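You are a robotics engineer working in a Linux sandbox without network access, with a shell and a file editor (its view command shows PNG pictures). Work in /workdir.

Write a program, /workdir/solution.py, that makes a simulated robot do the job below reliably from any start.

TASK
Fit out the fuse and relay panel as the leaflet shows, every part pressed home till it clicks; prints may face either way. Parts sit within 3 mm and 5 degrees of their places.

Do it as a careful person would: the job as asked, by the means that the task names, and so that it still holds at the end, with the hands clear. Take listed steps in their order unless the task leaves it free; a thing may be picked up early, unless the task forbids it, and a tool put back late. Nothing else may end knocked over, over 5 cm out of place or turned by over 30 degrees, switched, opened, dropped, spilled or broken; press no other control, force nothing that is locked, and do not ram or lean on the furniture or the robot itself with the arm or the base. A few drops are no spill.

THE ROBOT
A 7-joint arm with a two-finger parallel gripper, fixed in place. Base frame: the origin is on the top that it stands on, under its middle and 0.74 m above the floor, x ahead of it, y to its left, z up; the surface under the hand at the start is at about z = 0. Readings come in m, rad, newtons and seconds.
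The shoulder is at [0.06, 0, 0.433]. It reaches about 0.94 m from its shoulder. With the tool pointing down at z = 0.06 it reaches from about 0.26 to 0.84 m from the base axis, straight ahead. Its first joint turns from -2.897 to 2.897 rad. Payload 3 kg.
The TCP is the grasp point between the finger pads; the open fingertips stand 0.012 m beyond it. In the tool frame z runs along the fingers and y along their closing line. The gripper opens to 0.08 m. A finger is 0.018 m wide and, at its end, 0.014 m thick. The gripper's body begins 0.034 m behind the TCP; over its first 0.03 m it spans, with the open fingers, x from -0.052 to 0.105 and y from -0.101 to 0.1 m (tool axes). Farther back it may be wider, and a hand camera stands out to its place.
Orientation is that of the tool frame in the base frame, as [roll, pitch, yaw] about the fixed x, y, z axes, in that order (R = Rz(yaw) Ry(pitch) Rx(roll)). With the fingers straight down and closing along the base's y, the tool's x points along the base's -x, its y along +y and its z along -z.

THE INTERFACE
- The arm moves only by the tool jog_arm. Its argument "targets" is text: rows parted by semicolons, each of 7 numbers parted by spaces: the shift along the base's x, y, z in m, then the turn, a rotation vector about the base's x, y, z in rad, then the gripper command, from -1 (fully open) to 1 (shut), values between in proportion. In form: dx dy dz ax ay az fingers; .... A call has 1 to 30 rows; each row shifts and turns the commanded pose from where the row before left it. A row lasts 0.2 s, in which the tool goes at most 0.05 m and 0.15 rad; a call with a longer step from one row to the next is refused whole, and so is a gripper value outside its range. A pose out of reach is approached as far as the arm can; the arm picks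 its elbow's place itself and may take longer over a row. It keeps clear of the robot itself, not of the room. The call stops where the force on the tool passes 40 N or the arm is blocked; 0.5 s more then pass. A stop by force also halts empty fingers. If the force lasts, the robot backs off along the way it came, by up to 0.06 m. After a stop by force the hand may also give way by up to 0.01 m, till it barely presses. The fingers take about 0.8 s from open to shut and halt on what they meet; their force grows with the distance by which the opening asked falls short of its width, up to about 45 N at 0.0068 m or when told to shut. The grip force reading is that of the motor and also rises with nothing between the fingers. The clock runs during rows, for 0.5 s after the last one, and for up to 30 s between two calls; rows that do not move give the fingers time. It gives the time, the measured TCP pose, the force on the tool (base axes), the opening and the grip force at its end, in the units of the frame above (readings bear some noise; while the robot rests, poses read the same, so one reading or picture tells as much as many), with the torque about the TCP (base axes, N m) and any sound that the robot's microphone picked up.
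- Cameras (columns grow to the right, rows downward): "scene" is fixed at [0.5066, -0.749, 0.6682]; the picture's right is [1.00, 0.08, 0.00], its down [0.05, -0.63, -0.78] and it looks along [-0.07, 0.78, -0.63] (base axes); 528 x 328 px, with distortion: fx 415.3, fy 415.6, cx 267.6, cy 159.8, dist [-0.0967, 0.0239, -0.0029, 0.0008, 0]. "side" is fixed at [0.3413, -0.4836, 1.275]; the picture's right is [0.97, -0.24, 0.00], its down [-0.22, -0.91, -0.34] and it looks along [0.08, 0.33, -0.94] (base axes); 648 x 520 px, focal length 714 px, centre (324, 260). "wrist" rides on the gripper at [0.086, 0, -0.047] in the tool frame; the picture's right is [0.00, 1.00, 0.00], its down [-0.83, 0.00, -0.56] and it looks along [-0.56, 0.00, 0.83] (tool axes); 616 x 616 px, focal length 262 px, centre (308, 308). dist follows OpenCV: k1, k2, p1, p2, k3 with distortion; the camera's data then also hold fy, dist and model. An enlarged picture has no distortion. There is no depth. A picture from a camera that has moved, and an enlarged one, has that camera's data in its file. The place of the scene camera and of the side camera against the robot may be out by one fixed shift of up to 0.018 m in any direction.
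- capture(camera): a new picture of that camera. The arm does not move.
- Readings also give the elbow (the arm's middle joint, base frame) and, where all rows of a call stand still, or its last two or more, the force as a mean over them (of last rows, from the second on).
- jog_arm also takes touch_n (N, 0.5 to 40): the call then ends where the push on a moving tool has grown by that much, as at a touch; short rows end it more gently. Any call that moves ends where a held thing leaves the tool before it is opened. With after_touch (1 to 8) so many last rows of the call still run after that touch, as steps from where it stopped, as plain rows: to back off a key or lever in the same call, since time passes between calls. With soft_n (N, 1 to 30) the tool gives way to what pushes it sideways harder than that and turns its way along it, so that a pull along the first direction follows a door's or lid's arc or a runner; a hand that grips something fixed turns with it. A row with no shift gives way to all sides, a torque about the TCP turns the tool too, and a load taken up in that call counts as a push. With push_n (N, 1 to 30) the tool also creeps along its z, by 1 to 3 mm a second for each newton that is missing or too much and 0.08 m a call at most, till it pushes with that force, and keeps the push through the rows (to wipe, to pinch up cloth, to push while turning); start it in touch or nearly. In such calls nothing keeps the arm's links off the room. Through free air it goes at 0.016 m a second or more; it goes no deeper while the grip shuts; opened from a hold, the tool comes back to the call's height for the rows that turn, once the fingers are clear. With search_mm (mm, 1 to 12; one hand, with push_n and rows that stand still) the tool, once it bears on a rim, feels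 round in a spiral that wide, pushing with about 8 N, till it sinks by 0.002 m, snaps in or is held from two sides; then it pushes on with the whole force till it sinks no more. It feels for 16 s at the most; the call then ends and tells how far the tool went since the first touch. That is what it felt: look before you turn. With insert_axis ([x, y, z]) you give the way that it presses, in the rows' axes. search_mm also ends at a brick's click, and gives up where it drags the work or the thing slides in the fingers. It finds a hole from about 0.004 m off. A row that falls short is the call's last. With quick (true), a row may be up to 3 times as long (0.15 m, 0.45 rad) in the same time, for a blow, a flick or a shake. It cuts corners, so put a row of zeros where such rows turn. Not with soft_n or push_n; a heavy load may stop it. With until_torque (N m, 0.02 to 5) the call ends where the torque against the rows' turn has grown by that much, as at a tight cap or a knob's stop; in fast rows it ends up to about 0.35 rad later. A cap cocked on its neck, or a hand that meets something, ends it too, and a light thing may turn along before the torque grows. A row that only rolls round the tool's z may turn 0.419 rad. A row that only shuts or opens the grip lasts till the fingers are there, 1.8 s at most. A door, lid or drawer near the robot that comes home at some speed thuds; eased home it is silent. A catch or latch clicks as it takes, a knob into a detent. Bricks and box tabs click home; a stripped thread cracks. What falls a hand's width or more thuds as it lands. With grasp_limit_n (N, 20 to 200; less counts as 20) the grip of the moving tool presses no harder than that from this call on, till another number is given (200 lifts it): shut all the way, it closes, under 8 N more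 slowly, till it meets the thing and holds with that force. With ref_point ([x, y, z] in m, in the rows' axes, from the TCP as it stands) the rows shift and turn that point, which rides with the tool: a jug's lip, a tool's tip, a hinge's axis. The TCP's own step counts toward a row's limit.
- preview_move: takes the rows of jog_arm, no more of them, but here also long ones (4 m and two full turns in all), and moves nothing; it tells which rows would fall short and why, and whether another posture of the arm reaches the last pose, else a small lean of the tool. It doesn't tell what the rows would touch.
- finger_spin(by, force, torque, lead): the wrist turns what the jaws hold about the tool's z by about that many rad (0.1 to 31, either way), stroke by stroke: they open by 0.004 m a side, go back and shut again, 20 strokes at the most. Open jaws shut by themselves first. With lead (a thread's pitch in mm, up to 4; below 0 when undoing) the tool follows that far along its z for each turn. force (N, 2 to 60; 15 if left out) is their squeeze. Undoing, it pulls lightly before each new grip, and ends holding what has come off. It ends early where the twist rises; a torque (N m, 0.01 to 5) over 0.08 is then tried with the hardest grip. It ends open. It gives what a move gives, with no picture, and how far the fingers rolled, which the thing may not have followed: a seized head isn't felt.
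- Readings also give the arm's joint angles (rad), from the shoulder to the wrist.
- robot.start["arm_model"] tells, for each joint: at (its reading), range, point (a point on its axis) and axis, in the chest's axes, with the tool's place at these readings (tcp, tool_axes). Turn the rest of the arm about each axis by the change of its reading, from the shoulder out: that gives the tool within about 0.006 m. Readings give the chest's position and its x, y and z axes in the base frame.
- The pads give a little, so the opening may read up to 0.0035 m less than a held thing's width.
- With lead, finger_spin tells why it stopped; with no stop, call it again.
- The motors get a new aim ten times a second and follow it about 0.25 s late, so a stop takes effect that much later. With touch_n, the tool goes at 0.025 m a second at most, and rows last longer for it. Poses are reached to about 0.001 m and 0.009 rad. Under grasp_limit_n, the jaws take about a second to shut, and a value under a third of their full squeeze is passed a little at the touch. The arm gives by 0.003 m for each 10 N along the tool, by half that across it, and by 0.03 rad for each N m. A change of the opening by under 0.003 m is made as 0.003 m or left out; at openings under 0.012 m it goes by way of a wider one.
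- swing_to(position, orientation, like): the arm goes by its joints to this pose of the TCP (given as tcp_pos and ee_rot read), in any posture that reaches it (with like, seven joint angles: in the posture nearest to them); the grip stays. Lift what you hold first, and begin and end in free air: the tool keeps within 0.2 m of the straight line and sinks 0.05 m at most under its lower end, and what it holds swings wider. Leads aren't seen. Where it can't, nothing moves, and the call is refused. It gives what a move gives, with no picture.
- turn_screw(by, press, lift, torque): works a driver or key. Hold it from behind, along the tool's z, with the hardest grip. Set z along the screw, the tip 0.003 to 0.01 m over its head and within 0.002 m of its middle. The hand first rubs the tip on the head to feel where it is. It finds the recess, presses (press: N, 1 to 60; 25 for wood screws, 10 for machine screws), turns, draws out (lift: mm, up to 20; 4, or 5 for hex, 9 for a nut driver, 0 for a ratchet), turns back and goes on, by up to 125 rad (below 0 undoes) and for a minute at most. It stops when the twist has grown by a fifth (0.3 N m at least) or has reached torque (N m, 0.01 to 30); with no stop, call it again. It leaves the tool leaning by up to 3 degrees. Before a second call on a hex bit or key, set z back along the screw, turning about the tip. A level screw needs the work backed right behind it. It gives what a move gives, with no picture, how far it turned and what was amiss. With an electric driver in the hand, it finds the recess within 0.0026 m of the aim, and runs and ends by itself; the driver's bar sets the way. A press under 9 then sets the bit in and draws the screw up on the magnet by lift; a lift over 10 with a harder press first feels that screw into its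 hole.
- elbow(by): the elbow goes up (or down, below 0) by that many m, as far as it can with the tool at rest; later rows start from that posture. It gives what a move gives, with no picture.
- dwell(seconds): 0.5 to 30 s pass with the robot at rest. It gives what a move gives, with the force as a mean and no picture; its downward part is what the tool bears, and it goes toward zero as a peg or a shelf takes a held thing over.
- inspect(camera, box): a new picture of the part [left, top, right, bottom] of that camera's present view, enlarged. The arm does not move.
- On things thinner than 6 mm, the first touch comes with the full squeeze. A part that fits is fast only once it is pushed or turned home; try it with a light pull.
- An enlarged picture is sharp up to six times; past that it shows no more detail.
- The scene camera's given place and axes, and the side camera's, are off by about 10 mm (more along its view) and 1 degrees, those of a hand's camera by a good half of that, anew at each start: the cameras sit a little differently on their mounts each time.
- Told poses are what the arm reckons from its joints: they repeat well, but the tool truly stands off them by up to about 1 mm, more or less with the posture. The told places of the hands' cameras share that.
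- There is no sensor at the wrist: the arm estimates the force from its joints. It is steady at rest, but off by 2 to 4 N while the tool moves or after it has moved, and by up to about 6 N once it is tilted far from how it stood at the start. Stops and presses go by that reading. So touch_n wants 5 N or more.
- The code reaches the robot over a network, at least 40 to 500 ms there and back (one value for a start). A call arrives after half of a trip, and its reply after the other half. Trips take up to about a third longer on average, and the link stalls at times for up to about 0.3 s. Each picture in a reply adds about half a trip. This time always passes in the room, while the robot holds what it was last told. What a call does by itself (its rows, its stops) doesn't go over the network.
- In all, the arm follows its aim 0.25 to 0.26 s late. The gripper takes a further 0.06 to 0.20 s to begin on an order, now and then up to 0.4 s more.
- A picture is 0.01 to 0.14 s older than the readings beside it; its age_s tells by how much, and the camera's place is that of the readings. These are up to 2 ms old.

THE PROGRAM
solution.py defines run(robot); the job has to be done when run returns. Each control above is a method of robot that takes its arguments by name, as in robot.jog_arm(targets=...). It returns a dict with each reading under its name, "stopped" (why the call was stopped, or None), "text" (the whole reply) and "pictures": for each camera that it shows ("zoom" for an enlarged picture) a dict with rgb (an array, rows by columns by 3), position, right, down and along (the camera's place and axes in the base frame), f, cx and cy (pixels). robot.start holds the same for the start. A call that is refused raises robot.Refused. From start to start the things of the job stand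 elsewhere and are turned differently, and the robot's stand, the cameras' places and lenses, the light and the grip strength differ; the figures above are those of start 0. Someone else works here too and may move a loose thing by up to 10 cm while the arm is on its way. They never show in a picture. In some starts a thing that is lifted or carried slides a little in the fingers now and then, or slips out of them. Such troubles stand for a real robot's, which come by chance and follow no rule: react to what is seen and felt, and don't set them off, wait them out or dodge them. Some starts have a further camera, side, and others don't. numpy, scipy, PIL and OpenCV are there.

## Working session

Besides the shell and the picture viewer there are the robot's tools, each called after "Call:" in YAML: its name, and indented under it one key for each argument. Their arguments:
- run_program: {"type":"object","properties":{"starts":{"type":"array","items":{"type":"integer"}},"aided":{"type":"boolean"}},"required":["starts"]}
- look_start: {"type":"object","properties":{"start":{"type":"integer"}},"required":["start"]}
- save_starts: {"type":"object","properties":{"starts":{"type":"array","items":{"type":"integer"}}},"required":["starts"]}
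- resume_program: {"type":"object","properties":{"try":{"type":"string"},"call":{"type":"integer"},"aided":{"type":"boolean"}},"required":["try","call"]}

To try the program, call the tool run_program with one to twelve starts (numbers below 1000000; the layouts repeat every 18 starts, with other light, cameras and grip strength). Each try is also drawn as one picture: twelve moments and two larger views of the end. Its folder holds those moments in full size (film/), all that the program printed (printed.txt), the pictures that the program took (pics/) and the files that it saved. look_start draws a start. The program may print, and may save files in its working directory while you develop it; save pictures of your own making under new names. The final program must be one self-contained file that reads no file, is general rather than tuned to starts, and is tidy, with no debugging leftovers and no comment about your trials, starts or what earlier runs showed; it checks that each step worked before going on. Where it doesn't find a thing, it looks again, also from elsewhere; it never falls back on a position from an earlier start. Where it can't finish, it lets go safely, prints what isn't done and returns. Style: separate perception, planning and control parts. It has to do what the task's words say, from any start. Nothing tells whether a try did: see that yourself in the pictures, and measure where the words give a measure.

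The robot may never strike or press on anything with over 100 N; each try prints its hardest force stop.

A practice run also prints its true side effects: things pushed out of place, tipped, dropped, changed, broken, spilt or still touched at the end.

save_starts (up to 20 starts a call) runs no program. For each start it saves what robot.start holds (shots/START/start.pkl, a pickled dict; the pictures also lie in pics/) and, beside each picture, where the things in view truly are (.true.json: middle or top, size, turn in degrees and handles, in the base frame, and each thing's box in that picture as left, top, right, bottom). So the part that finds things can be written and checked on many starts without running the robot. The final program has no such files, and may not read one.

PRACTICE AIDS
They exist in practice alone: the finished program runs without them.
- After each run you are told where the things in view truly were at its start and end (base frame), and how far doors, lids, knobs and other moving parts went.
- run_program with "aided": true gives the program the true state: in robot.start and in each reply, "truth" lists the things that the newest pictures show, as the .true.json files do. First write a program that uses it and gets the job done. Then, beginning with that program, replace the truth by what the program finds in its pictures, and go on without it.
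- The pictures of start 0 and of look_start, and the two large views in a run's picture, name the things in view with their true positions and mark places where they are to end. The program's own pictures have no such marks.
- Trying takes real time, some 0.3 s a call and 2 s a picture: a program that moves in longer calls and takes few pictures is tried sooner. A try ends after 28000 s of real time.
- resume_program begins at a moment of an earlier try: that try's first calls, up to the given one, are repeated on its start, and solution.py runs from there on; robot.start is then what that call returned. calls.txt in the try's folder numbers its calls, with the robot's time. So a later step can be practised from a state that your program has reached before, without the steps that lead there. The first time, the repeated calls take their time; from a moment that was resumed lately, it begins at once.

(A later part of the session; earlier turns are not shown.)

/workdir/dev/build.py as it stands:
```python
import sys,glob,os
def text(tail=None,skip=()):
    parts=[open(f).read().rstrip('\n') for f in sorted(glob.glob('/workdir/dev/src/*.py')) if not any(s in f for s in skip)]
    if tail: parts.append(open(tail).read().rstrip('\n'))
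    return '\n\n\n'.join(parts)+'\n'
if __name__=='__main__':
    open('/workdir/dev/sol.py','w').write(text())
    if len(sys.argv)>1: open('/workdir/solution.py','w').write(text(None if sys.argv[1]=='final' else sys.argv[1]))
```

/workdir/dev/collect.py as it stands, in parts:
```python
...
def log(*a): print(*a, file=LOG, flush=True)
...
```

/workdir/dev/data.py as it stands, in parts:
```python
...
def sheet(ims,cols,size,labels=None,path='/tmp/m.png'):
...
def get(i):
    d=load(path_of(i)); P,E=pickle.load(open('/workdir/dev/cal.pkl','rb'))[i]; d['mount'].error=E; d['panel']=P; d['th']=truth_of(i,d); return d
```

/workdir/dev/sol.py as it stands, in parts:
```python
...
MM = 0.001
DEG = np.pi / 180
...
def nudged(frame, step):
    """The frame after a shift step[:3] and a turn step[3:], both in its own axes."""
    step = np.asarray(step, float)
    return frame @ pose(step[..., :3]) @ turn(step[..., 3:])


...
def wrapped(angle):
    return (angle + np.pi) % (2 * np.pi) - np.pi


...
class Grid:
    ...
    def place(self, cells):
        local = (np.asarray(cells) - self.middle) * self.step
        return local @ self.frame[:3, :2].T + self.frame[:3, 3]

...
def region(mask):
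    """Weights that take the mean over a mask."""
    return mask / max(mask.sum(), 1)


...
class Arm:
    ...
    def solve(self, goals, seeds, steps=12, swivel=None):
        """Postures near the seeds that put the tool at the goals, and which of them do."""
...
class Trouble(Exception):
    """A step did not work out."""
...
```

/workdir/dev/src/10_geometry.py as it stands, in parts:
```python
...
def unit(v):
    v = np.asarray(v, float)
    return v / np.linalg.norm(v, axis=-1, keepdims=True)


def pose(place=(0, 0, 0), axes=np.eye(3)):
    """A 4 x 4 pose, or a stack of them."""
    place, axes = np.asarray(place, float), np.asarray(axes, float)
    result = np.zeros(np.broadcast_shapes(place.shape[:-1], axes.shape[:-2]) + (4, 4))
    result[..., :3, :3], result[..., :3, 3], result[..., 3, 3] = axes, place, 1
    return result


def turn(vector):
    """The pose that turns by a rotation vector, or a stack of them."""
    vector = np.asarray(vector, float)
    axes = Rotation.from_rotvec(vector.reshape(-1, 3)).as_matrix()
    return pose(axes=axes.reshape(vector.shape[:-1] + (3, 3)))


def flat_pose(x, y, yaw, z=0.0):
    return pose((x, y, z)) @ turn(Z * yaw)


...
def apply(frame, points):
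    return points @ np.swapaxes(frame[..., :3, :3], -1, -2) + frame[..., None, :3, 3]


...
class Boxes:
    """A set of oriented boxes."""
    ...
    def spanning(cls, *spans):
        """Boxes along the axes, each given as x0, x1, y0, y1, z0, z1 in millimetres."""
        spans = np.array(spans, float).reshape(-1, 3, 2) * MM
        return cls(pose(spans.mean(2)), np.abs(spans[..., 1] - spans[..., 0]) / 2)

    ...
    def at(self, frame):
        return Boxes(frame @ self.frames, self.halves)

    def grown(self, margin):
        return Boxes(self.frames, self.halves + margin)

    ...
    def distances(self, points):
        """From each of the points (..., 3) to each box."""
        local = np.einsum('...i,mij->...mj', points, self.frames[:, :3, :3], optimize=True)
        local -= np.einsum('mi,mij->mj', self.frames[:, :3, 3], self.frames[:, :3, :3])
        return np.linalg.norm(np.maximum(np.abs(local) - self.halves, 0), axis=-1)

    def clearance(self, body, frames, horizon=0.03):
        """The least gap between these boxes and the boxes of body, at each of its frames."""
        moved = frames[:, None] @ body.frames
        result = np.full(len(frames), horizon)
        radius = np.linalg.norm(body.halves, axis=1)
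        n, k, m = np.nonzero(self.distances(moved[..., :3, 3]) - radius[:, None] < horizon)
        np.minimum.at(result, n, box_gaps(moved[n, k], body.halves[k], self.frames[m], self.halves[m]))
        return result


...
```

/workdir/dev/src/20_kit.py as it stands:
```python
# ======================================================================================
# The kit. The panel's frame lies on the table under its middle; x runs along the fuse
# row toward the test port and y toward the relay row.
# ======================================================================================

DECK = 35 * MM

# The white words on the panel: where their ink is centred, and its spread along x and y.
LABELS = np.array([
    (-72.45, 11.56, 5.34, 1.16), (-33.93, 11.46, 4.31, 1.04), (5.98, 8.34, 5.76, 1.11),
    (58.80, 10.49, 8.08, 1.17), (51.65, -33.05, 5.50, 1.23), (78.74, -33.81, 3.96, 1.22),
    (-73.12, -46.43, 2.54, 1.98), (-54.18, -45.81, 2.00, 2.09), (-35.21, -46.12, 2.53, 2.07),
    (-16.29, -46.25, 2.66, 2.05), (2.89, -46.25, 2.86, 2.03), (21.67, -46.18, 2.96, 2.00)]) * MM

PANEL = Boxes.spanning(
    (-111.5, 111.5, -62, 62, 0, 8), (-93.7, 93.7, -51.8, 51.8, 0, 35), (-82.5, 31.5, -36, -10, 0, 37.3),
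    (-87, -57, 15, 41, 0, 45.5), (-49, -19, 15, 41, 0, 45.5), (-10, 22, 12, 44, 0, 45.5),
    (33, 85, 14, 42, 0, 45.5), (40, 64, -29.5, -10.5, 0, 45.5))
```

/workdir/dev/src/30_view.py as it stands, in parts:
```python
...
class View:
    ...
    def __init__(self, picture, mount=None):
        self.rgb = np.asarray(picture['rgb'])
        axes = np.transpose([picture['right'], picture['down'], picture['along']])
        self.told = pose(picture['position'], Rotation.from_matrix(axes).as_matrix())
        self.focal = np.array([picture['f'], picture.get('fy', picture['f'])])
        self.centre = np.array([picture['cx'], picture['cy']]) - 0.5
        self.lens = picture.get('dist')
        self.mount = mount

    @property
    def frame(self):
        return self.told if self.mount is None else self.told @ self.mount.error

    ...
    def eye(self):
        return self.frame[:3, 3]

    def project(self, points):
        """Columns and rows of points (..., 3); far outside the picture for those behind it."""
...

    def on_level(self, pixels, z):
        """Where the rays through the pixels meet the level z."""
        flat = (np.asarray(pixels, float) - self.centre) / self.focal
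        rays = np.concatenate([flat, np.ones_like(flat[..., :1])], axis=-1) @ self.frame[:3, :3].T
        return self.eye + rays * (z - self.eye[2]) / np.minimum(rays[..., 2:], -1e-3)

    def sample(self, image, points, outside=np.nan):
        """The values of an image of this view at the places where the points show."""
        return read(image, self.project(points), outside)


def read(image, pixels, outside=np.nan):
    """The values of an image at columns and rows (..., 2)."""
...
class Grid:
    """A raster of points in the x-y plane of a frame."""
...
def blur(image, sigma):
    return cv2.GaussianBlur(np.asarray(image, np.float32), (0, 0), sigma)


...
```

View /tmp/m.png

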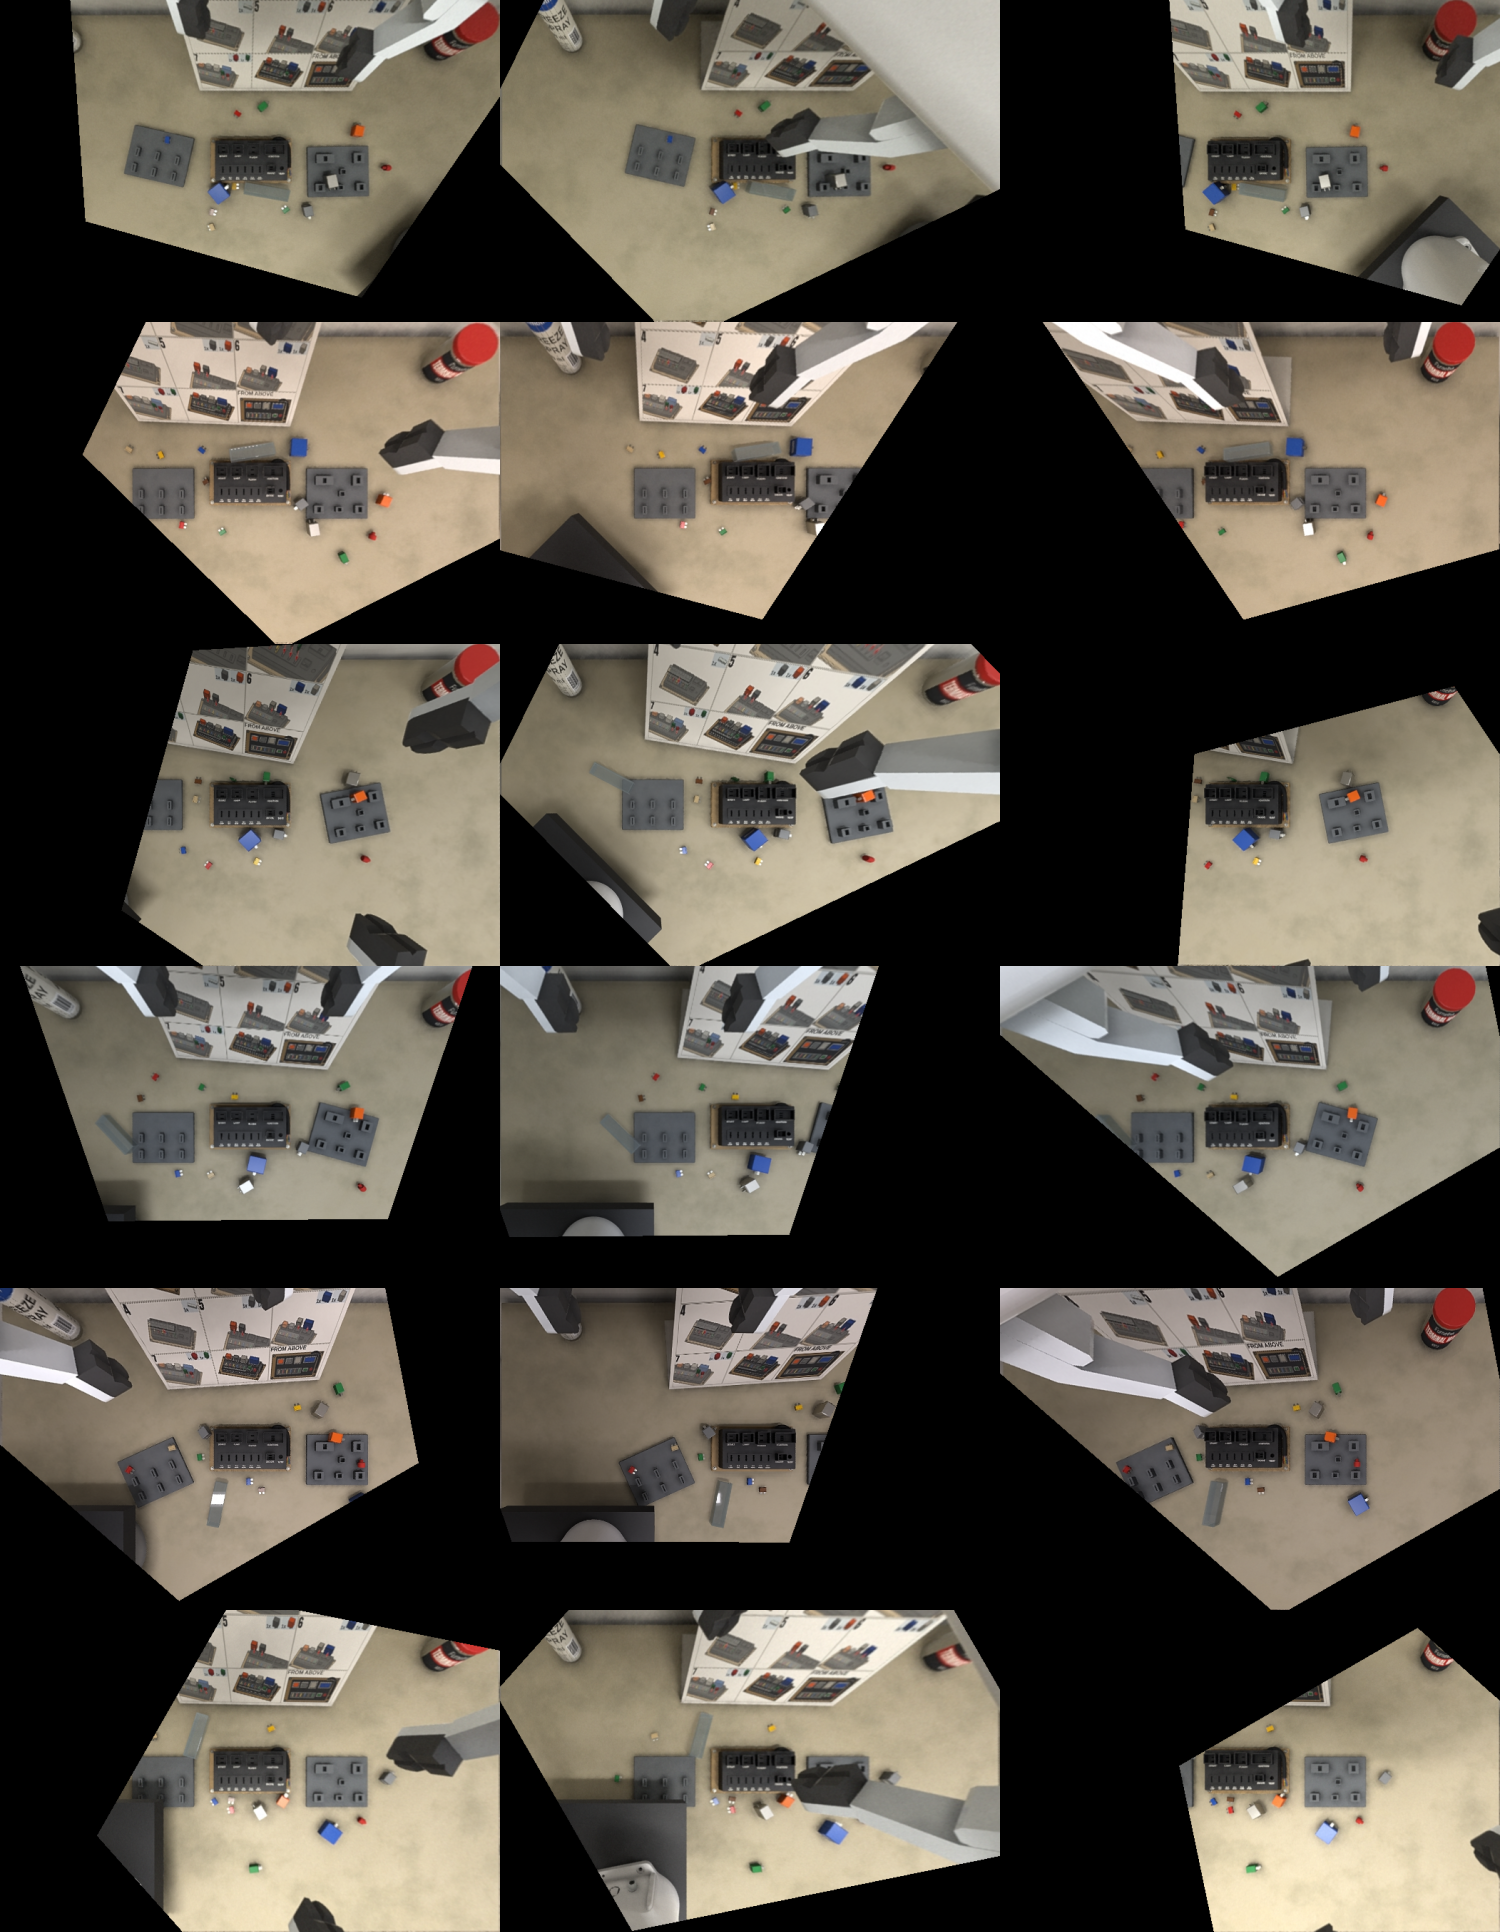

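```bash
cd /workdir/dev; python3 - <<'E'
import re
s=open('src/10_geometry.py').read()
s=s.replace('''    def clearance(self, body, frames''','''    def crossings(self, points, rays):
        """How far along each ray its line enters and leaves each box; it enters later if it misses."""
        axes = self.frames[:, :3, :3].transpose(1, 0, 2).reshape(3, -1)
        local = (points @ axes).reshape(len(points), -1, 3) - np.einsum(
            'mi,mij->mj', self.frames[:, :3, 3], self.frames[:, :3, :3])
        slope = 1 / ((rays @ axes).reshape(len(rays), -1, 3) + 1e-12)
        middle, spread = -local * slope, self.halves * np.abs(slope)
        return (middle - spread).max(axis=2), (middle + spread).min(axis=2)

    def block(self, points, rays):
        """Which of the rays from the points meet a box."""
        enter, leave = self.crossings(points, rays)
        return np.any((enter < leave) & (leave > 0), axis=1)

    def clearance(self, body, frames''')
open('src/10_geometry.py','w').write(s)
E
cat > src/15_shape.py <<'E'
class Shape:
    """A solid and points along its edges.

    Each point has the edge's direction, the normals of the two faces that meet there and the
    radius by which the edge is rounded; it lies at the middle of that rounding.
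    """

    def __init__(self, body, pins=Boxes(), bevel=0.8 * MM, spacing=2 * MM, turned=False):
        self.body, self.pins, self.solid, self.turned = body, pins, body + pins, turned
        corners = body.corners().reshape(-1, 3)
        self.size, self.middle = np.ptp(corners, axis=0), (corners.min(axis=0) + corners.max(axis=0)) / 2
        self.core = body.grown(-0.3 * bevel) + pins
        if turned:
            slim = Boxes(body.frames, body.halves * [0.92, 0.38, 1]).grown(-0.1 * MM)
            self.core = sum((slim.at(turn(Z * angle * DEG)) for angle in (45, 90, 135)), slim)
        rows = []
        for n, (frame, half) in enumerate(zip(self.solid.frames, self.solid.halves)):
            pin = n >= len(body)
            edges = (cylinder_edges if turned else box_edges)(half, 0 if pin else bevel, spacing)
            others = self.solid[np.arange(len(self.solid)) != n].grown(-0.1 * MM)
            for point, along, one, two, radius in edges:
                point = apply(frame, point[None])[0]
                outside = point + frame[:3, :3] @ (one + two) * (radius + 0.2 * MM)
                if np.all(others.distances(outside) > 0):
                    rows.append((point, *(np.array([along, one, two]) @ frame[:3, :3].T), radius, pin))
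        self.points, self.alongs, self.ones, self.twos, self.radii, self.on_pin = map(np.array, zip(*rows))

    def edges(self, eye):
        """The edges seen from an eye: places, directions along and across, which are outlines, which pins."""
        rays = unit(eye - self.points)
        one, two = np.sum(self.ones * rays, axis=1) > 0, np.sum(self.twos * rays, axis=1) > 0
        outward = unit(self.ones + self.twos)
        across = unit(np.cross(self.alongs, rays) + 1e-9)
        across *= np.sign(np.sum(across * outward, axis=1))[:, None]
        rim = one != two
        places = self.points + self.radii[:, None] * np.where(rim[:, None], across, outward)
        enter, leave = self.core.crossings(places + (across * rim[:, None] + outward) * 0.1 * MM, rays)
        hidden, backed = np.any((enter < leave) & (leave > 0), axis=1), np.any(enter < leave, axis=1)
        end_on = np.abs(np.sum(self.alongs * rays, axis=1)) > 0.93
        seen = (rim | (one & (self.radii < 2 * MM) & ~self.on_pin)) & ~hidden & ~end_on
        return places[seen], self.alongs[seen], across[seen], (rim & ~backed)[seen], self.on_pin[seen]


def stations(half, spacing):
    """Places along an edge, short of its ends."""
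    half -= 1.6 * MM
    return np.linspace(-half, half, int(2 * half / spacing) + 2) if half > 0 else []


def box_edges(half, bevel, spacing):
    for axis, first, second in ((X, Y, Z), (Y, Z, X), (Z, X, Y)):
        for one, two in itertools.product((first, -first), (second, -second)):
            for station in stations(half @ axis, spacing):
                yield (one + two) * (half - bevel) + axis * station, axis, one, two, bevel


def cylinder_edges(half, bevel, spacing):
    for one, two in itertools.product((X, -X), (Y, -Y)):
        for station in stations(half[2], spacing / 2):
            yield Z * station, Z, one, two, half[0]
    for angle in np.linspace(0, 2 * np.pi, int(2 * np.pi * half[0] / spacing) + 1)[1:]:
        out, along, _ = turn(Z * angle)[:3, :3].T
        for end in (Z, -Z):
            yield (out + end) * (half - bevel), along, out, end, bevel
E
cat >> src/20_kit.py <<'E'


class Kind:
    """A part of the kit. Its frame lies where its pins leave it, with z toward its head."""

    def __init__(self, name, shape, hue, home):
        self.name, self.shape, self.hue = name, shape, np.array(hue)
        self.home = flat_pose(home[0] * MM, home[1] * MM, home[3] * DEG, home[2] * MM)


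def block(width, depth, height, blades):
    """A relay or the like, with blades at these places across its depth."""
    return Shape(Boxes.spanning((-width / 2, width / 2, -depth / 2, depth / 2, 0, height)),
                 Boxes.spanning(*[(-3.15, 3.15, y - 0.4, y + 0.4, -9, 0) for y in blades]), spacing=2.5 * MM)


FUSE = Shape(Boxes.spanning((-9.55, 9.55, -2.5, 2.5, 9.8, 12.5), (-9.2, 9.2, -2.2, 2.2, 0, 9.8)),
             Boxes.spanning((-7.3, -2, -0.35, 0.35, -6.5, 0), (2, 7.3, -0.35, 0.35, -6.5, 0)), 0.4 * MM, 1.5 * MM)
RELAY = block(24, 20, 28, (-5, 5))
BUNG = Shape(Boxes.spanning((-8.5, 8.5, -8.5, 8.5, 0, 13.3), (-4.45, 4.45, -4.45, 4.45, -8, 0)), turned=True)
COVER = Shape(Boxes.spanning((-60.5, 60.5, -16.5, 16.5, 0, 20)), bevel=0.3 * MM, spacing=4 * MM)

# In the leaflet's order. A hue is log(red / green) and log(blue / green), less the table's.
KIT = [
    Kind('5 A fuse', FUSE, (0.08, -0.16), (-73, -23, 36.2, 90)),
    Kind('10 A fuse', FUSE, (1.41, -0.01), (-54, -23, 36.2, 90)),
    Kind('20 A fuse', FUSE, (0.2, -2.0), (-35, -23, 36.2, 90)),
    Kind('15 A fuse', FUSE, (-0.68, 0.84), (-16, -23, 36.2, 90)),
    Kind('7.5 A fuse', FUSE, (0.38, -0.35), (3, -23, 36.2, 90)),
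    Kind('30 A fuse', FUSE, (-1.01, -0.49), (22, -23, 36.2, 90)),
    Kind('fuse cover', COVER, (-0.08, 0.11), (-25.5, -23, 35, 0)),
    Kind('starter relay', RELAY, (0.77, -0.97), (-72, 28, 35, 0)),
    Kind('lamp relay', RELAY, (-0.06, 0.14), (-34, 28, 35, 0)),
    Kind('flasher unit', block(26, 26, 34, (-6, 6)), (-0.02, 0.08), (6, 28, 35, 0)),
    Kind('ignition unit', block(46, 22, 42, (-5, 0, 5)), (-0.6, 0.81), (59, 28, 35, 0)),
    Kind('diode block', block(18, 13, 26, (-2.85, 2.85)), (-0.95, -0.47), (52, -20, 35, 0)),
    Kind('test port bung', BUNG, (1.2, 0.02), (79, -20, 35, 0))]
GREY = np.array([-0.06, 0.14])
E
python3 - <<'E'
s=open('/workdir/dev/src/30_view.py').read()
s=s.replace('''        self.mount = mount

    @property
    def frame''','''        self.mount = mount
        self.tones = {}

    @property
    def frame''')
s=s.replace('''    def on_level(self, pixels, z):
        """Where the rays through the pixels meet the level z."""
        flat = (np.asarray(pixels, float) - self.centre) / self.focal
        rays = np.concatenate([flat, np.ones_like(flat[..., :1])], axis=-1) @ self.frame[:3, :3].T
        return self.eye + rays * (z - self.eye[2]) / np.minimum(rays[..., 2:], -1e-3)
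''','''    def rays(self, pixels):
        flat = (np.asarray(pixels, float) - self.centre) / self.focal
        return np.concatenate([flat, np.ones_like(flat[..., :1])], axis=-1) @ self.frame[:3, :3].T

    def pixel_size(self, place):
        return (place - self.eye) @ self.frame[:3, 2] / self.focal[0]

    def tone(self, softness=0.0):
        """Log brightness and hue, after a blur of about so many pixels."""
        octave = int(np.clip(np.round(2 * np.log2(max(softness, 0.7))), -1, 6))
        if octave not in self.tones:
            red, green, blue = np.moveaxis(np.log(blur(self.rgb, 2 ** (octave / 2)) + 3), 2, 0)
            self.tones[octave] = np.dstack([(red + green + blue) / 3, red - green, blue - green])
        return self.tones[octave]

    def shows(self, points, blockers):
        """Which of the points (n, 3) lie in the picture with none of the blockers before them."""
        pixels = self.project(points)
        inside = np.all((pixels > 2) & (pixels < np.array(self.rgb.shape[1::-1]) - 3), axis=1)
        inside[inside] = ~blockers.block(points[inside], self.eye - points[inside])
        return inside
''')
open('/workdir/dev/src/30_view.py','w').write(s)
E
python3 build.py; python3 -c "
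from data import *
for k in KIT: print(k.name,len(k.shape.points),k.shape.size/MM,len(k.shape.edges(np.array([0.05,0.2,0.03]))[0]))
# table tone constancy and grain
for i in range(0,18,3):
  d=get(i); V=d['V']; P=d['panel']
  g=Grid(P@pose((0,-0.09,0)),0.2,0.03,0.002)
  print(i,[np.nanmedian(V[k].sample(V[k].tone(),g.points).reshape(-1,3),0).round(2).tolist() for k in ('wide0','mid0','mid1','cal3','cal2')])
  v=V['five amp fuse/0']; t=v.tone(); print('   grain',np.median(np.abs(t-blur(t,3)).reshape(-1,3),0)*1.48)
"
```

```text
5 A fuse 156 [19.1  5.  12.5] 88
10 A fuse 156 [19.1  5.  12.5] 88
20 A fuse 156 [19.1  5.  12.5] 88
15 A fuse 156 [19.1  5.  12.5] 88
7.5 A fuse 156 [19.1  5.  12.5] 88
30 A fuse 156 [19.1  5.  12.5] 88
fuse cover 184 [121.  33.  20.] 114
starter relay 160 [24. 20. 28.] 78
lamp relay 160 [24. 20. 28.] 78
flasher unit 188 [26. 26. 34.] 79
ignition unit 246 [46. 22. 42.] 107
diode block 136 [18. 13. 26.] 69
test port bung 137 [17.  17.  21.3] 71
0 [[4.96999979019165, 0.07999999821186066, -0.15000000596046448], [5.090000152587891, 0.07999999821186066, -0.14000000059604645], [5.03000020980835, 0.07999999821186066, -0.15000000596046448], [4.929999828338623, 0.09000000357627869, -0.15000000596046448], [4.590000152587891, 0.10000000149011612, -0.18000000715255737]]
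   grain [0.017 0.01  0.01 ]
3 [[5.0, 0.10000000149011612, -0.18000000715255737], [5.130000114440918, 0.10000000149011612, -0.18000000715255737], [5.059999942779541, 0.10000000149011612, -0.18000000715255737], [5.199999809265137, 0.10000000149011612, -0.18000000715255737], [4.760000228881836, 0.10000000149011612, -0.20000000298023224]]
   grain [0.004 0.003 0.003]
6 [[5.090000152587891, 0.10999999940395355, -0.18000000715255737], [5.159999847412109, 0.10999999940395355, -0.18000000715255737], [5.199999809265137, 0.10999999940395355, -0.18000000715255737], [5.21999979019165, 0.10999999940395355, -0.18000000715255737], [4.909999847412109, 0.12999999523162842, -0.20999999344348907]]Traceback (most recent call last):
  File "<string>", line 9, in <module>
    v=V['five amp fuse/0']; t=v.tone(); print('   grain',np.median(np.abs(t-blur(t,3)).reshape(-1,3),0)*1.48)
      ~^^^^^^^^^^^^^^^^^^^
KeyError: 'five amp fuse/0'
```

```bash
cd /workdir/dev; cat > src/34_fit.py <<'E'
# ======================================================================================
# Perception: fitting a part to pictures
# ======================================================================================

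TONE_WEIGHTS = np.array([1.0, 1.0, 0.7], np.float32)


class Likeness:
    """Tells how well tones go with a hue, which glare may wash out toward grey."""

    def __init__(self, hue, table):
        self.hue, self.table = np.array(hue, float), table
        self.vivid = norm(self.hue - GREY) > 0.4

    def __call__(self, tones):
        u, v = tones[..., 1] - self.table[0], tones[..., 2] - self.table[1]
        du, dv = self.hue - GREY
        along = ((u - GREY[0]) * du + (v - GREY[1]) * dv) / (du * du + dv * dv + 1e-6)
        along = np.clip(along, 0.35 if self.vivid else 0.8, 1.4)
        miss = (u - GREY[0] - along * du) ** 2 + (v - GREY[1] - along * dv) ** 2
        near = np.exp(-miss / (2 * (0.045 + 0.13 * along * np.hypot(du, dv)) ** 2))
        return near * (1 - 0.85 * np.exp(-(u * u + v * v) / (2 * 0.055 ** 2)))


def level_evidence(views, grid, likeness):
    """What the views agree on at a grid's level: the lie of edges (as a doubled angle) and the hue."""
    total, count = np.zeros((3,) + grid.points.shape[:2], np.float32), 1e-3
    for view in views:
        tones = view.sample(view.tone(0.6 * grid.step / view.pixel_size(grid.frame[:3, 3])), grid.points)
        dx, dy = (cv2.Sobel(tones, -1, *order, scale=1 / 8) * TONE_WEIGHTS for order in ((1, 0), (0, 1)))
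        xx, yy, xy = (np.einsum('ijk,ijk->ij', *pair) for pair in ((dx, dx), (dy, dy), (dx, dy)))
        strength = xx + yy + 0.025 ** 2
        total += np.nan_to_num([(xx - yy) / strength, 2 * xy / strength, likeness(tones)])
        count += np.isfinite(strength)
    return total / count


def face_template(sides, yaw, step, reach):
    """Weights for the layers of level_evidence that answer to a rectangle."""
    cells = np.arange(-reach, reach + 1, dtype=np.float32) * step
    x = cells * np.cos(yaw) + cells[:, None] * np.sin(yaw)
    y = cells[:, None] * np.cos(yaw) - cells * np.sin(yaw)
    x, y = np.abs(x) - sides[0] / 2, np.abs(y) - sides[1] / 2
    beyond = np.maximum(x, y)
    rim = region(np.maximum(1 - np.abs(beyond) / (1.3 * step), 0)) * np.sign(x - y)
    hue = region(beyond < 0) - 0.7 * region((beyond > 2 * step) & (beyond < 5 * step))
    return np.dstack([rim * np.cos(2 * yaw), rim * np.sin(2 * yaw), 0.7 * hue]).astype(np.float32)


def rests(shape):
    """The ways in which a shape may lie, as turns, with a quarter turn and its head up or down."""
    if shape is COVER:
        return [np.eye(4), turn(X * np.pi / 2)]
    lying = [turn(X * np.pi / 2), turn(Y * np.pi / 2)]
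    return lying[:1 if shape.turned or shape is FUSE else 2] + [turn(X * np.pi)]


def rough_poses(shape, likeness, views, place, reach, floors):
    """Poses near a place at which a top face of the shape shows, best first, with their scores."""
    step = np.clip(shape.size.max() / 26, 0.8 * MM, 1.6 * MM)
    cells = int((norm(shape.size) / 2) / step) + 6
    found = []
    for rest in rests(shape):
        sides = np.abs(rest[:3, :3]) @ shape.size
        yaws = np.linspace(0, np.pi, int(np.clip(sides[:2].max() / step, 24, 60)), endpoint=False)
        templates = [face_template(sides, yaw, step, cells) for yaw in yaws]
        for floor in floors:
            top = sides[2] * (0.5 if shape.turned and rest[2, 2] > -0.5 else 1)
            grid = Grid(pose((*place[:2], floor + top)), reach + cells * step, reach + cells * step, step)
            evidence = np.dstack(level_evidence(views, grid, likeness)).astype(np.float32)
            scores = np.array([cv2.matchTemplate(evidence, template, cv2.TM_CCORR) for template in templates])
            for _ in range(2):
                n, row, column = np.unravel_index(scores.argmax(), scores.shape)
                x, y, _ = grid.place((column + cells, row + cells))
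                found.append((scores[n, row, column],
                              flat_pose(x, y, yaws[n], floor + sides[2] / 2) @ rest @ pose(-shape.middle)))
                scores[np.abs(wrapped(2 * (yaws - yaws[n]))) < 1.2] = -1
    return sorted(found, key=lambda pair: -pair[0])


class Profiles:
    """How strongly the pictures show an edge, at offsets across each edge of a shape at a pose."""

    def __init__(self, shape, likeness, frame, views, blockers, reach):
        self.offsets = np.linspace(-reach, reach, 21)
        step = self.offsets[1] - self.offsets[0]
        wide = np.linspace(-reach - 2 * step, reach + 2 * step, 25)
        rows, strengths, marks = [], [], []
        for n, view in enumerate(views):
            places, alongs, across, rim, pin = shape.edges(apply(inv(frame), view.eye[None])[0])
            shown = view.shows(apply(frame, places), blockers)
            places, alongs, across, rim, pin = (item[shown] for item in (places, alongs, across, rim, pin))
            if not len(places):
                continue
            points = (places[:, None, None] + across[:, None, None] * wide[:, None, None]
                      + alongs[:, None, None] * np.array([-0.6, 0, 0.6])[:, None] * MM)
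            softness = 0.7 * step / view.pixel_size(frame[:3, 3])
            tones = view.sample(view.tone(softness), apply(frame, points.reshape(-1, 3)))
            tones = tones.reshape(points.shape[:2] + (3, 3)).mean(axis=2)
            alike = likeness(tones)
            change = norm((tones[:, 3:-1] - tones[:, 1:-3]) * TONE_WEIGHTS, axis=2)
            inside, outside = alike[:, :-4], alike[:, 4:]
            fitting = np.where(pin[:, None], 1 - 0.7 * likeness.vivid * np.maximum(inside, outside),
                               np.where(rim[:, None], 0.15 + inside * (1 - 0.7 * outside), 0.5 * inside + 0.1))
            strengths.append(np.nan_to_num(change / (change + 0.12) * fitting))
            seen_as = np.zeros((len(places), len(views), 2))
            seen_as[:, n] = across @ frame[:3, :3].T @ view.frame[:3, :2]
            rows.append(np.column_stack([across, np.cross(places - shape.middle, across),
                                         seen_as.reshape(len(places), -1)]))
            marks.append(np.column_stack([rim, pin]))
        if not rows:
            raise Trouble('the part is out of sight')
        self.rows, self.strengths = np.concatenate(rows), np.concatenate(strengths)
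        self.rim, self.pin = np.concatenate(marks).T

    def peaks(self, expected, spread):
        """The offset and the strength of the best edge near the expected offset of each point."""
        level = self.strengths
        crest = (level[:, 1:-1] >= level[:, :-2]) & (level[:, 1:-1] > level[:, 2:])
        nearness = np.exp(-((self.offsets[1:-1] - expected[:, None]) / spread) ** 2 / 2)
        index, each = np.argmax(level[:, 1:-1] * crest * nearness, axis=1), np.arange(len(level))
        before, top, after = (level[each, index + k] for k in range(3))
        between = np.clip(0.5 * (after - before) / np.maximum(2 * top - before - after, 1e-6), -0.5, 0.5)
        return self.offsets[index + 1] + between * (self.offsets[1] - self.offsets[0]), top * crest[each, index]


def fit_pose(shape, likeness, frame, views, blockers, reaches, give=(5 * MM,) * 3 + (0.2,) * 3):
    """The pose near a given one at which the shape's edges lie on those of the pictures, and a score.

    give tells how far the pose may be out along and about each of its own axes.
    """
    prior = np.diag(np.array([*give, *[0.25 * MM] * 2 * len(views)]) ** -2.0)
    for reach in reaches:
        profiles = Profiles(shape, likeness, frame, views, blockers, reach)
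        rows, step = profiles.rows, np.zeros(len(prior))
        for spread in np.array([1, 0.6, 0.35, 0.25]) * reach:
            offsets, strengths = profiles.peaks(rows @ step, spread)
            weights = (strengths * np.where(profiles.rim | profiles.pin, 1, 0.4) / (0.5 * reach) ** 2
                       / (1 + ((offsets - rows @ step) / (0.6 * spread)) ** 2) ** 2)
            step = np.linalg.solve(rows.T @ (rows * weights[:, None]) + prior, rows.T @ (weights * offsets))
        frame = nudged(frame @ pose(shape.middle), step[:6]) @ pose(-shape.middle)
    offsets, strengths = profiles.peaks(rows @ step, spread)
    support = strengths * np.exp(-((offsets - rows @ step) / (0.3 * reach)) ** 2 / 2)
    return frame, [np.sum(support * among) / max(among.sum(), 1) for among in
                   (profiles.rim & ~profiles.pin, ~profiles.rim & ~profiles.pin, profiles.pin)]
E
cat >> data.py <<'E'
TRUE=['five amp fuse','ten amp fuse','twenty amp fuse','fifteen amp fuse','seven and a half amp fuse','thirty amp fuse','fuse cover','starter relay','lamp relay','flasher unit','ignition unit','diode block','test port bung']
def table_of(d):
    g=Grid(d['panel'],0.35,0.15,0.004); V=d['V']
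    return np.nanmedian(np.concatenate([V[k].sample(V[k].tone(),g.points).reshape(-1,3) for k in V if k.startswith('mid')]),0)[1:]
def overlay(v,shape,F,half=None,size=300,colour=(0,255,0)):
    c=apply(F,shape.middle[None])[0]; px=v.project(c); r=(half or norm(shape.size)/2+0.009)/v.pixel_size(c); s=size/(2*r)
    M=np.array([[s,0,size/2-s*px[0]],[0,s,size/2-s*px[1]]]); im=cv2.warpAffine(v.rgb,M,(size,size),flags=cv2.INTER_CUBIC)
    p,a,x,rim,pin=shape.edges(apply(inv(F),v.eye[None])[0]); q=v.project(apply(F,p))*s+M[:,2]
    for (u,w),r_,p_ in zip(q,rim,pin): cv2.circle(im,(int(u*16),int(w*16)),14,(255,0,255) if p_ else colour if r_ else (0,255,255),-1,cv2.LINE_AA,4)
    return im
def centre_of(shape,F):
    c=shape.solid.corners().reshape(-1,3); return apply(F,((c.min(0)+c.max(0))/2)[None])[0]
E
cat > t_fit.py <<'E'
from data import *
NONE=Boxes([pose((9,9,9))],[[0.001]*3])
def locate(kind,table,views,place,reach=0.012):
    L=Likeness(kind.hue,table); sh=kind.shape
    ro=rough_poses(sh,L,views,place,reach,(0,0.004,0.008,0.013))
    out=[]
    for s,F in ro[:4]:
        if s<0.6*ro[0][0]: break
        for flip in (0,1):
            c=apply(F,sh.middle[None])[0]; G=pose(c)@turn(Z*np.pi*flip)@pose(-c)@F
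            G,sc=fit_pose(sh,L,G,views,NONE,(0.004,0.0025,0.0015))
            out.append((sc[0]+0.3*sc[1]+0.5*sc[2],G,sc,s))
    out.sort(key=lambda o:-o[0])
    G,sc=fit_pose(sh,L,out[0][1],views,NONE,(0.0015,0.001,0.001))
    return G,sc,out
if __name__=='__main__':
  rng=np.random.default_rng(0); res={}
  for i in map(int,sys.argv[1:]):
    d=get(i); V=d['V']; table=table_of(d); ims=[]; lab=[]
    for kind,n in zip(KIT,TRUE):
        views=[V[f'{n}/{k}'] for k in range(3) if f'{n}/{k}' in V]
        if not views or n not in d['th']: continue
        t=d['th'][n]; t0=time.time()
        G,sc,out=locate(kind,table,views,np.array(t['centre'])+rng.normal(0,0.003,3))
        err=(centre_of(kind.shape,G)-t['centre'])/MM
        tilt=np.degrees(np.arccos(G[2,2]))
        print(i,f'{kind.name:15s}',len(views),'err',err.round(1),'tilt %.1f/%d'%(tilt,t['tilt']),'roll %.1f'%np.degrees(np.arcsin(G[2,0])),'sc',np.round(sc,2),'rough %.2f'%out[0][3],'%.1fs'%(time.time()-t0))
        for v in views: ims.append(overlay(v,kind.shape,G,size=210)); lab.append(kind.name)
    sheet(ims,9,210,lab)
E
python3 build.py; OMP_NUM_THREADS=1 python3 t_fit.py 5
```

```text
5 5 A fuse        3 err [-0.4 -0.9  0.2] tilt 87.0/87 roll 0.7 sc [0.3  0.26 0.47] rough 1.24 0.3s
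5 10 A fuse       3 err [ 0.3 -0.8  0.8] tilt 89.4/87 roll 2.7 sc [0.66 0.34 0.37] rough 1.48 0.3s
5 20 A fuse       3 err [-0.1 -1.3  0.9] tilt 88.4/87 roll -2.5 sc [0.6  0.35 0.48] rough 1.47 0.3s
5 15 A fuse       3 err [ 0.3 -1.7  0.4] tilt 88.6/87 roll -1.2 sc [0.3  0.22 0.42] rough 1.04 0.3s
5 7.5 A fuse      3 err [ 0.3 -1.  -0.3] tilt 178.9/180 roll -0.8 sc [0.42 0.28 0.23] rough 0.89 0.3s
5 30 A fuse       3 err [ 0.7 -1.3  0.8] tilt 88.4/87 roll -1.6 sc [0.33 0.3  0.51] rough 1.30 0.3s
5 fuse cover      3 err [ 0.3 -1.3 -0.2] tilt 0.5/0 roll 0.1 sc [0.17 0.12 0.  ] rough 1.06 0.9s
5 starter relay   3 err [-0.5 -1.4 -0.6] tilt 89.7/90 roll -89.0 sc [0.29 0.16 0.32] rough 1.21 0.5s
5 lamp relay      3 err [ 0.3 -1.3 -1. ] tilt 90.8/90 roll -1.0 sc [0.17 0.15 0.38] rough 1.26 0.5s
5 flasher unit    3 err [ 0.6 -1.3 -2.7] tilt 87.2/90 roll -87.2 sc [0.12 0.07 0.34] rough 1.08 0.5s
5 ignition unit   3 err [ 0.1 -0.7 -1.2] tilt 91.1/90 roll 0.0 sc [0.38 0.12 0.45] rough 1.49 0.6s
5 diode block     3 err [-0.3 -1.6 -0.9] tilt 92.9/90 roll -0.0 sc [0.36 0.22 0.44] rough 1.47 0.5s
5 test port bung  3 err [ 0.1 -1.  -0.4] tilt 89.3/90 roll 0.1 sc [0.62 0.27 0.  ] rough 1.05 0.4s
```

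View /tmp/m.png

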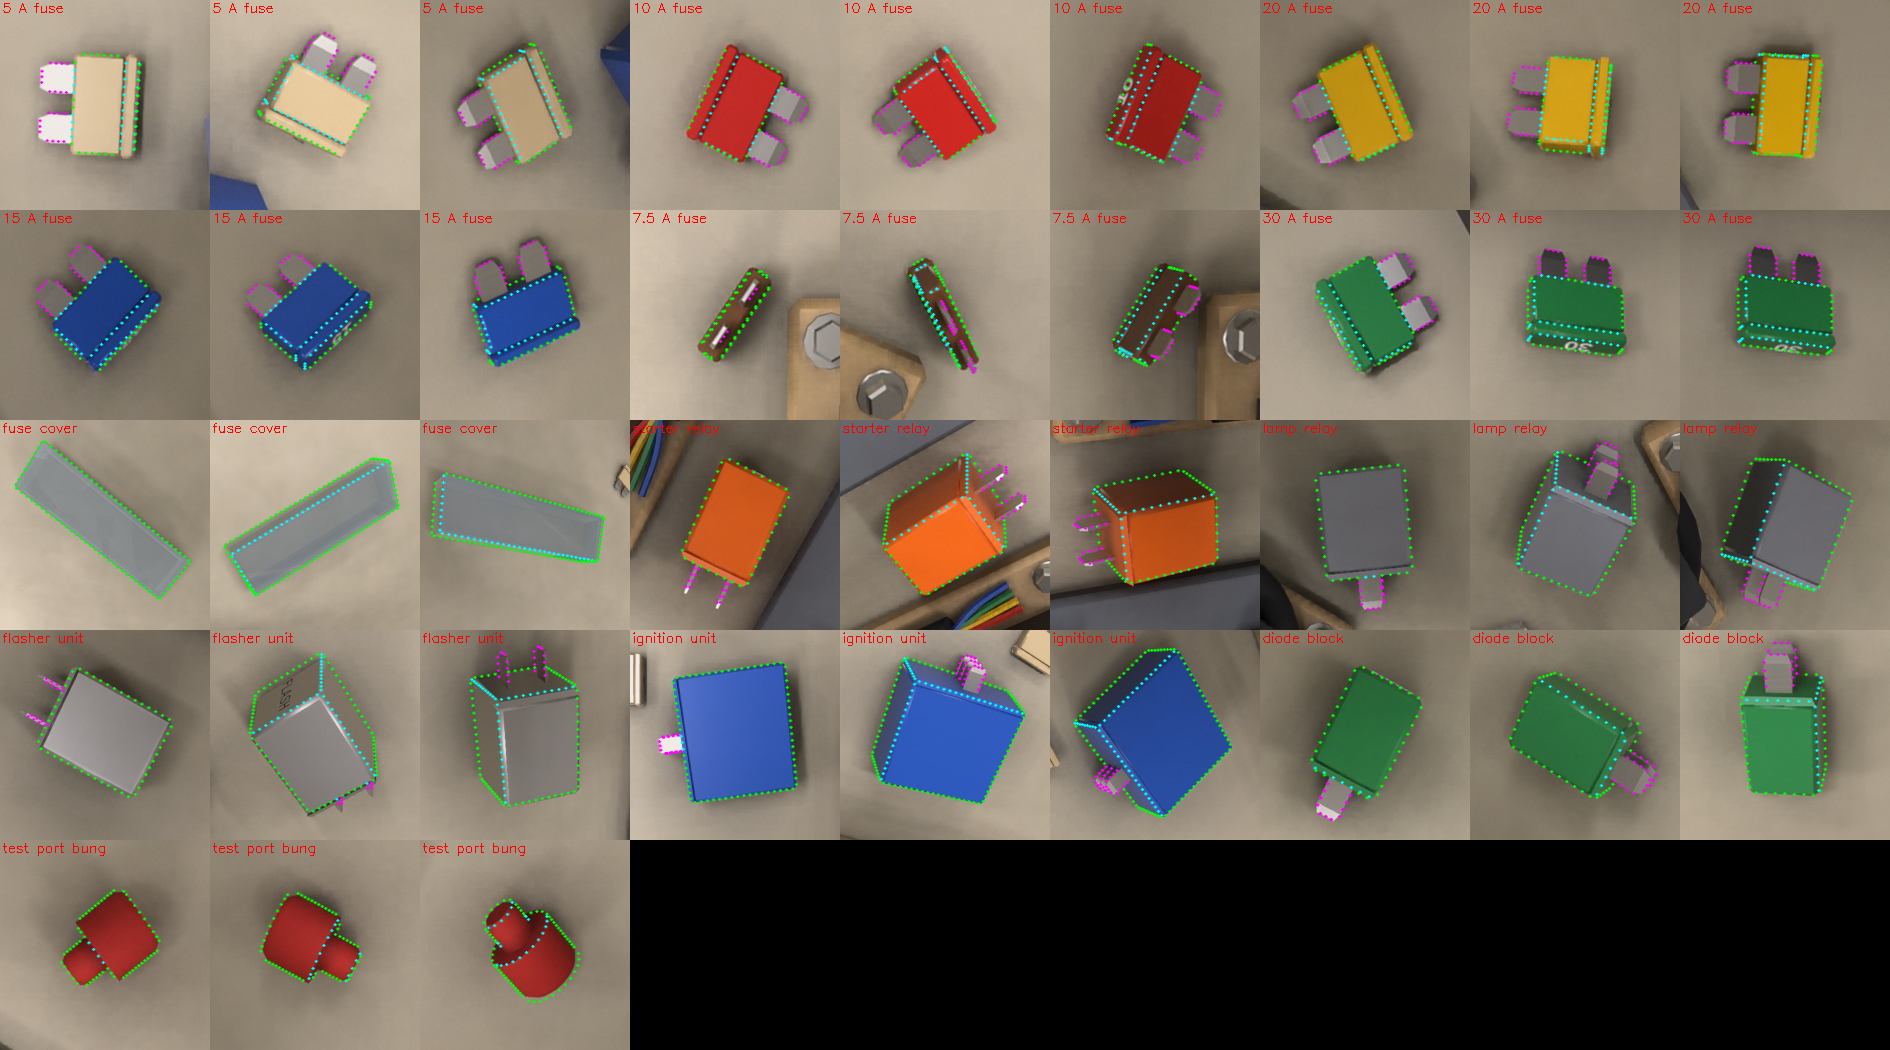

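```bash
cd /workdir/dev; cat > t_all.py <<'E'
from t_fit import *
import multiprocessing as mp
cv2.setNumThreads(1)
def one(i):
    rng=np.random.default_rng(i); d=get(i); V=d['V']; table=table_of(d); res={}
    for kind,n in zip(KIT,TRUE):
        views=[V[f'{n}/{k}'] for k in range(3) if f'{n}/{k}' in V]
        if not views or n not in d['th']: continue
        t=d['th'][n]
        try: G,sc,out=locate(kind,table,views,np.array(t['centre'])+rng.normal(0,0.003,3))
        except Trouble: continue
        res[i,kind.name]=dict(G=G,sc=sc,err=(centre_of(kind.shape,G)-t['centre'])/MM,tilt=np.degrees(np.arccos(G[2,2])),true=t,n=len(views),ims=[overlay(v,kind.shape,G,size=200) for v in views],alt=[(o[0],o[1]) for o in out])
    med=np.median([r['err'] for r in res.values()],0)
    for r in res.values(): r['rel']=r['err']-med; r['med']=med
    return res
if __name__=='__main__':
    R={}
    with mp.Pool(2) as p:
        for r in p.map(one,range(18),1): R.update(r)
    pickle.dump(R,open('fits.pkl','wb')); ims=[];lab=[]
    print(len(R),'medians',[next(r['med'] for k,r in R.items() if k[0]==i).round(1).tolist() for i in range(18)])
    for k,r in R.items():
        if norm(r['rel'])>2 or abs(r['tilt']-r['true']['tilt'])>4:
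            print(k,r['n'],r['rel'].round(1),round(r['tilt'],1),r['true']['tilt'],np.round(r['sc'],2))
            ims+=r['ims']+[np.zeros((200,200,3))]*(3-r['n']); lab+=[str(k)]*3
    if ims: sheet(ims[:72],9,200,lab)
E
time OMP_NUM_THREADS=1 python3 t_all.py
```

```text
234 medians [[0.3, 0.5, 0.1], [0.2, -0.2, 0.3], [0.9, 0.2, 0.9], [0.6, 1.1, -0.3], [0.1, 0.9, -0.9], [0.3, -1.3, -0.2], [0.2, 0.9, 0.0], [-0.0, 0.4, -0.4], [-0.3, -0.3, 0.2], [1.4, 0.3, -0.9], [-0.6, -0.6, 0.3], [0.4, 0.6, 1.1], [0.5, -0.6, -0.3], [-0.4, 1.1, 0.3], [-1.3, -0.6, -0.5], [-0.6, -0.7, 0.2], [0.7, -0.7, 0.2], [-0.2, -0.6, 0.1]]
(1, '5 A fuse') 3 [ 0.  -0.5  0.3] 93.0 87 [0.39 0.27 0.39]
(1, 'fuse cover') 3 [-14.   11.   18.2] 88.4 0 [0.02 0.01 0.  ]
(1, 'starter relay') 3 [-0.9  0.3 -3.6] 90.2 72 [0.26 0.18 0.27]
(1, 'flasher unit') 3 [-0.3  0.6 -2.9] 87.5 90 [0.13 0.08 0.27]
(2, '10 A fuse') 3 [-0.6  0.1  0.9] 95.4 87 [0.53 0.32 0.43]
(2, 'flasher unit') 3 [ 0.4 -0.2 -2.6] 89.0 90 [0.28 0.19 0.54]
(2, 'diode block') 3 [0.1 0.6 1.1] 94.4 90 [0.26 0.2  0.32]
(2, 'test port bung') 3 [-0.9 -1.8 -0.8] 90.9 90 [0.36 0.14 0.  ]
(3, 'flasher unit') 3 [-0.3  0.5 -2.3] 90.3 90 [0.13 0.09 0.27]
(6, 'fuse cover') 3 [11.7 14.3 15.2] 91.4 10 [0.03 0.02 0.  ]
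(6, 'lamp relay') 3 [ 1.4  1.5 -1.9] 84.7 79 [0.2  0.11 0.33]
(7, '5 A fuse') 3 [-0.2  0.9  0.3] 82.6 87 [0.2  0.25 0.39]
(7, '30 A fuse') 3 [-1.  -0.1  0.8] 92.5 87 [0.51 0.31 0.44]
(7, 'starter relay') 3 [ 0.2  0.1 -2.1] 87.6 90 [0.26 0.1  0.1 ]
(8, 'fuse cover') 3 [ 0.4  0.8 -0.8] 5.0 0 [0.16 0.04 0.  ]
(8, 'lamp relay') 3 [-1.4 -0.5  2.1] 89.1 90 [0.13 0.06 0.32]
(8, 'flasher unit') 3 [ 1.7 -1.2 -3.4] 89.0 90 [0.1  0.04 0.19]
(9, '20 A fuse') 3 [ 0.  -1.   1.2] 91.4 87 [0.58 0.32 0.4 ]
(9, 'flasher unit') 3 [-1.   0.5 -2.9] 91.0 90 [0.13 0.07 0.17]
(10, 'flasher unit') 3 [-1.1 -0.7 -2.1] 88.7 90 [0.21 0.13 0.23]
(11, '30 A fuse') 3 [ 0.3 -0.2  0.3] 92.1 87 [0.47 0.31 0.51]
(11, 'starter relay') 3 [-0.8  1.4 -3.5] 84.8 67 [0.23 0.14 0.26]
(13, 'starter relay') 3 [ 1.6  1.3 -1.4] 87.9 90 [0.27 0.17 0.21]
(13, 'flasher unit') 3 [ 1.2 -0.2 -1.8] 87.3 90 [0.13 0.04 0.37]
(14, '5 A fuse') 3 [0.6 0.  0.5] 91.2 87 [0.58 0.26 0.62]
(14, '20 A fuse') 3 [ 0.2 -0.1  1.1] 93.5 87 [0.42 0.3  0.45]
(14, '7.5 A fuse') 3 [-0.3  0.5  0.7] 92.2 87 [0.51 0.31 0.48]
(14, 'lamp relay') 3 [ 1.4  0.9 -0.5] 83.3 79 [0.18 0.12 0.32]
(14, 'flasher unit') 3 [-0.5 -0.5 -2.1] 88.8 90 [0.17 0.11 0.41]
(15, 'fuse cover') 3 [ 0.3  0.1 -1. ] 4.4 0 [0.16 0.14 0.  ]
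(17, 'fuse cover') 2 [12.5 12.6 14.9] 89.8 4 [0.04 0.02 0.  ]
(17, 'flasher unit') 3 [ 0.9 -2.4  0. ] 90.4 90 [0.14 0.08 0.3 ]
real	0m54.091s
user	1m41.706s
sys	0m4.159s
```

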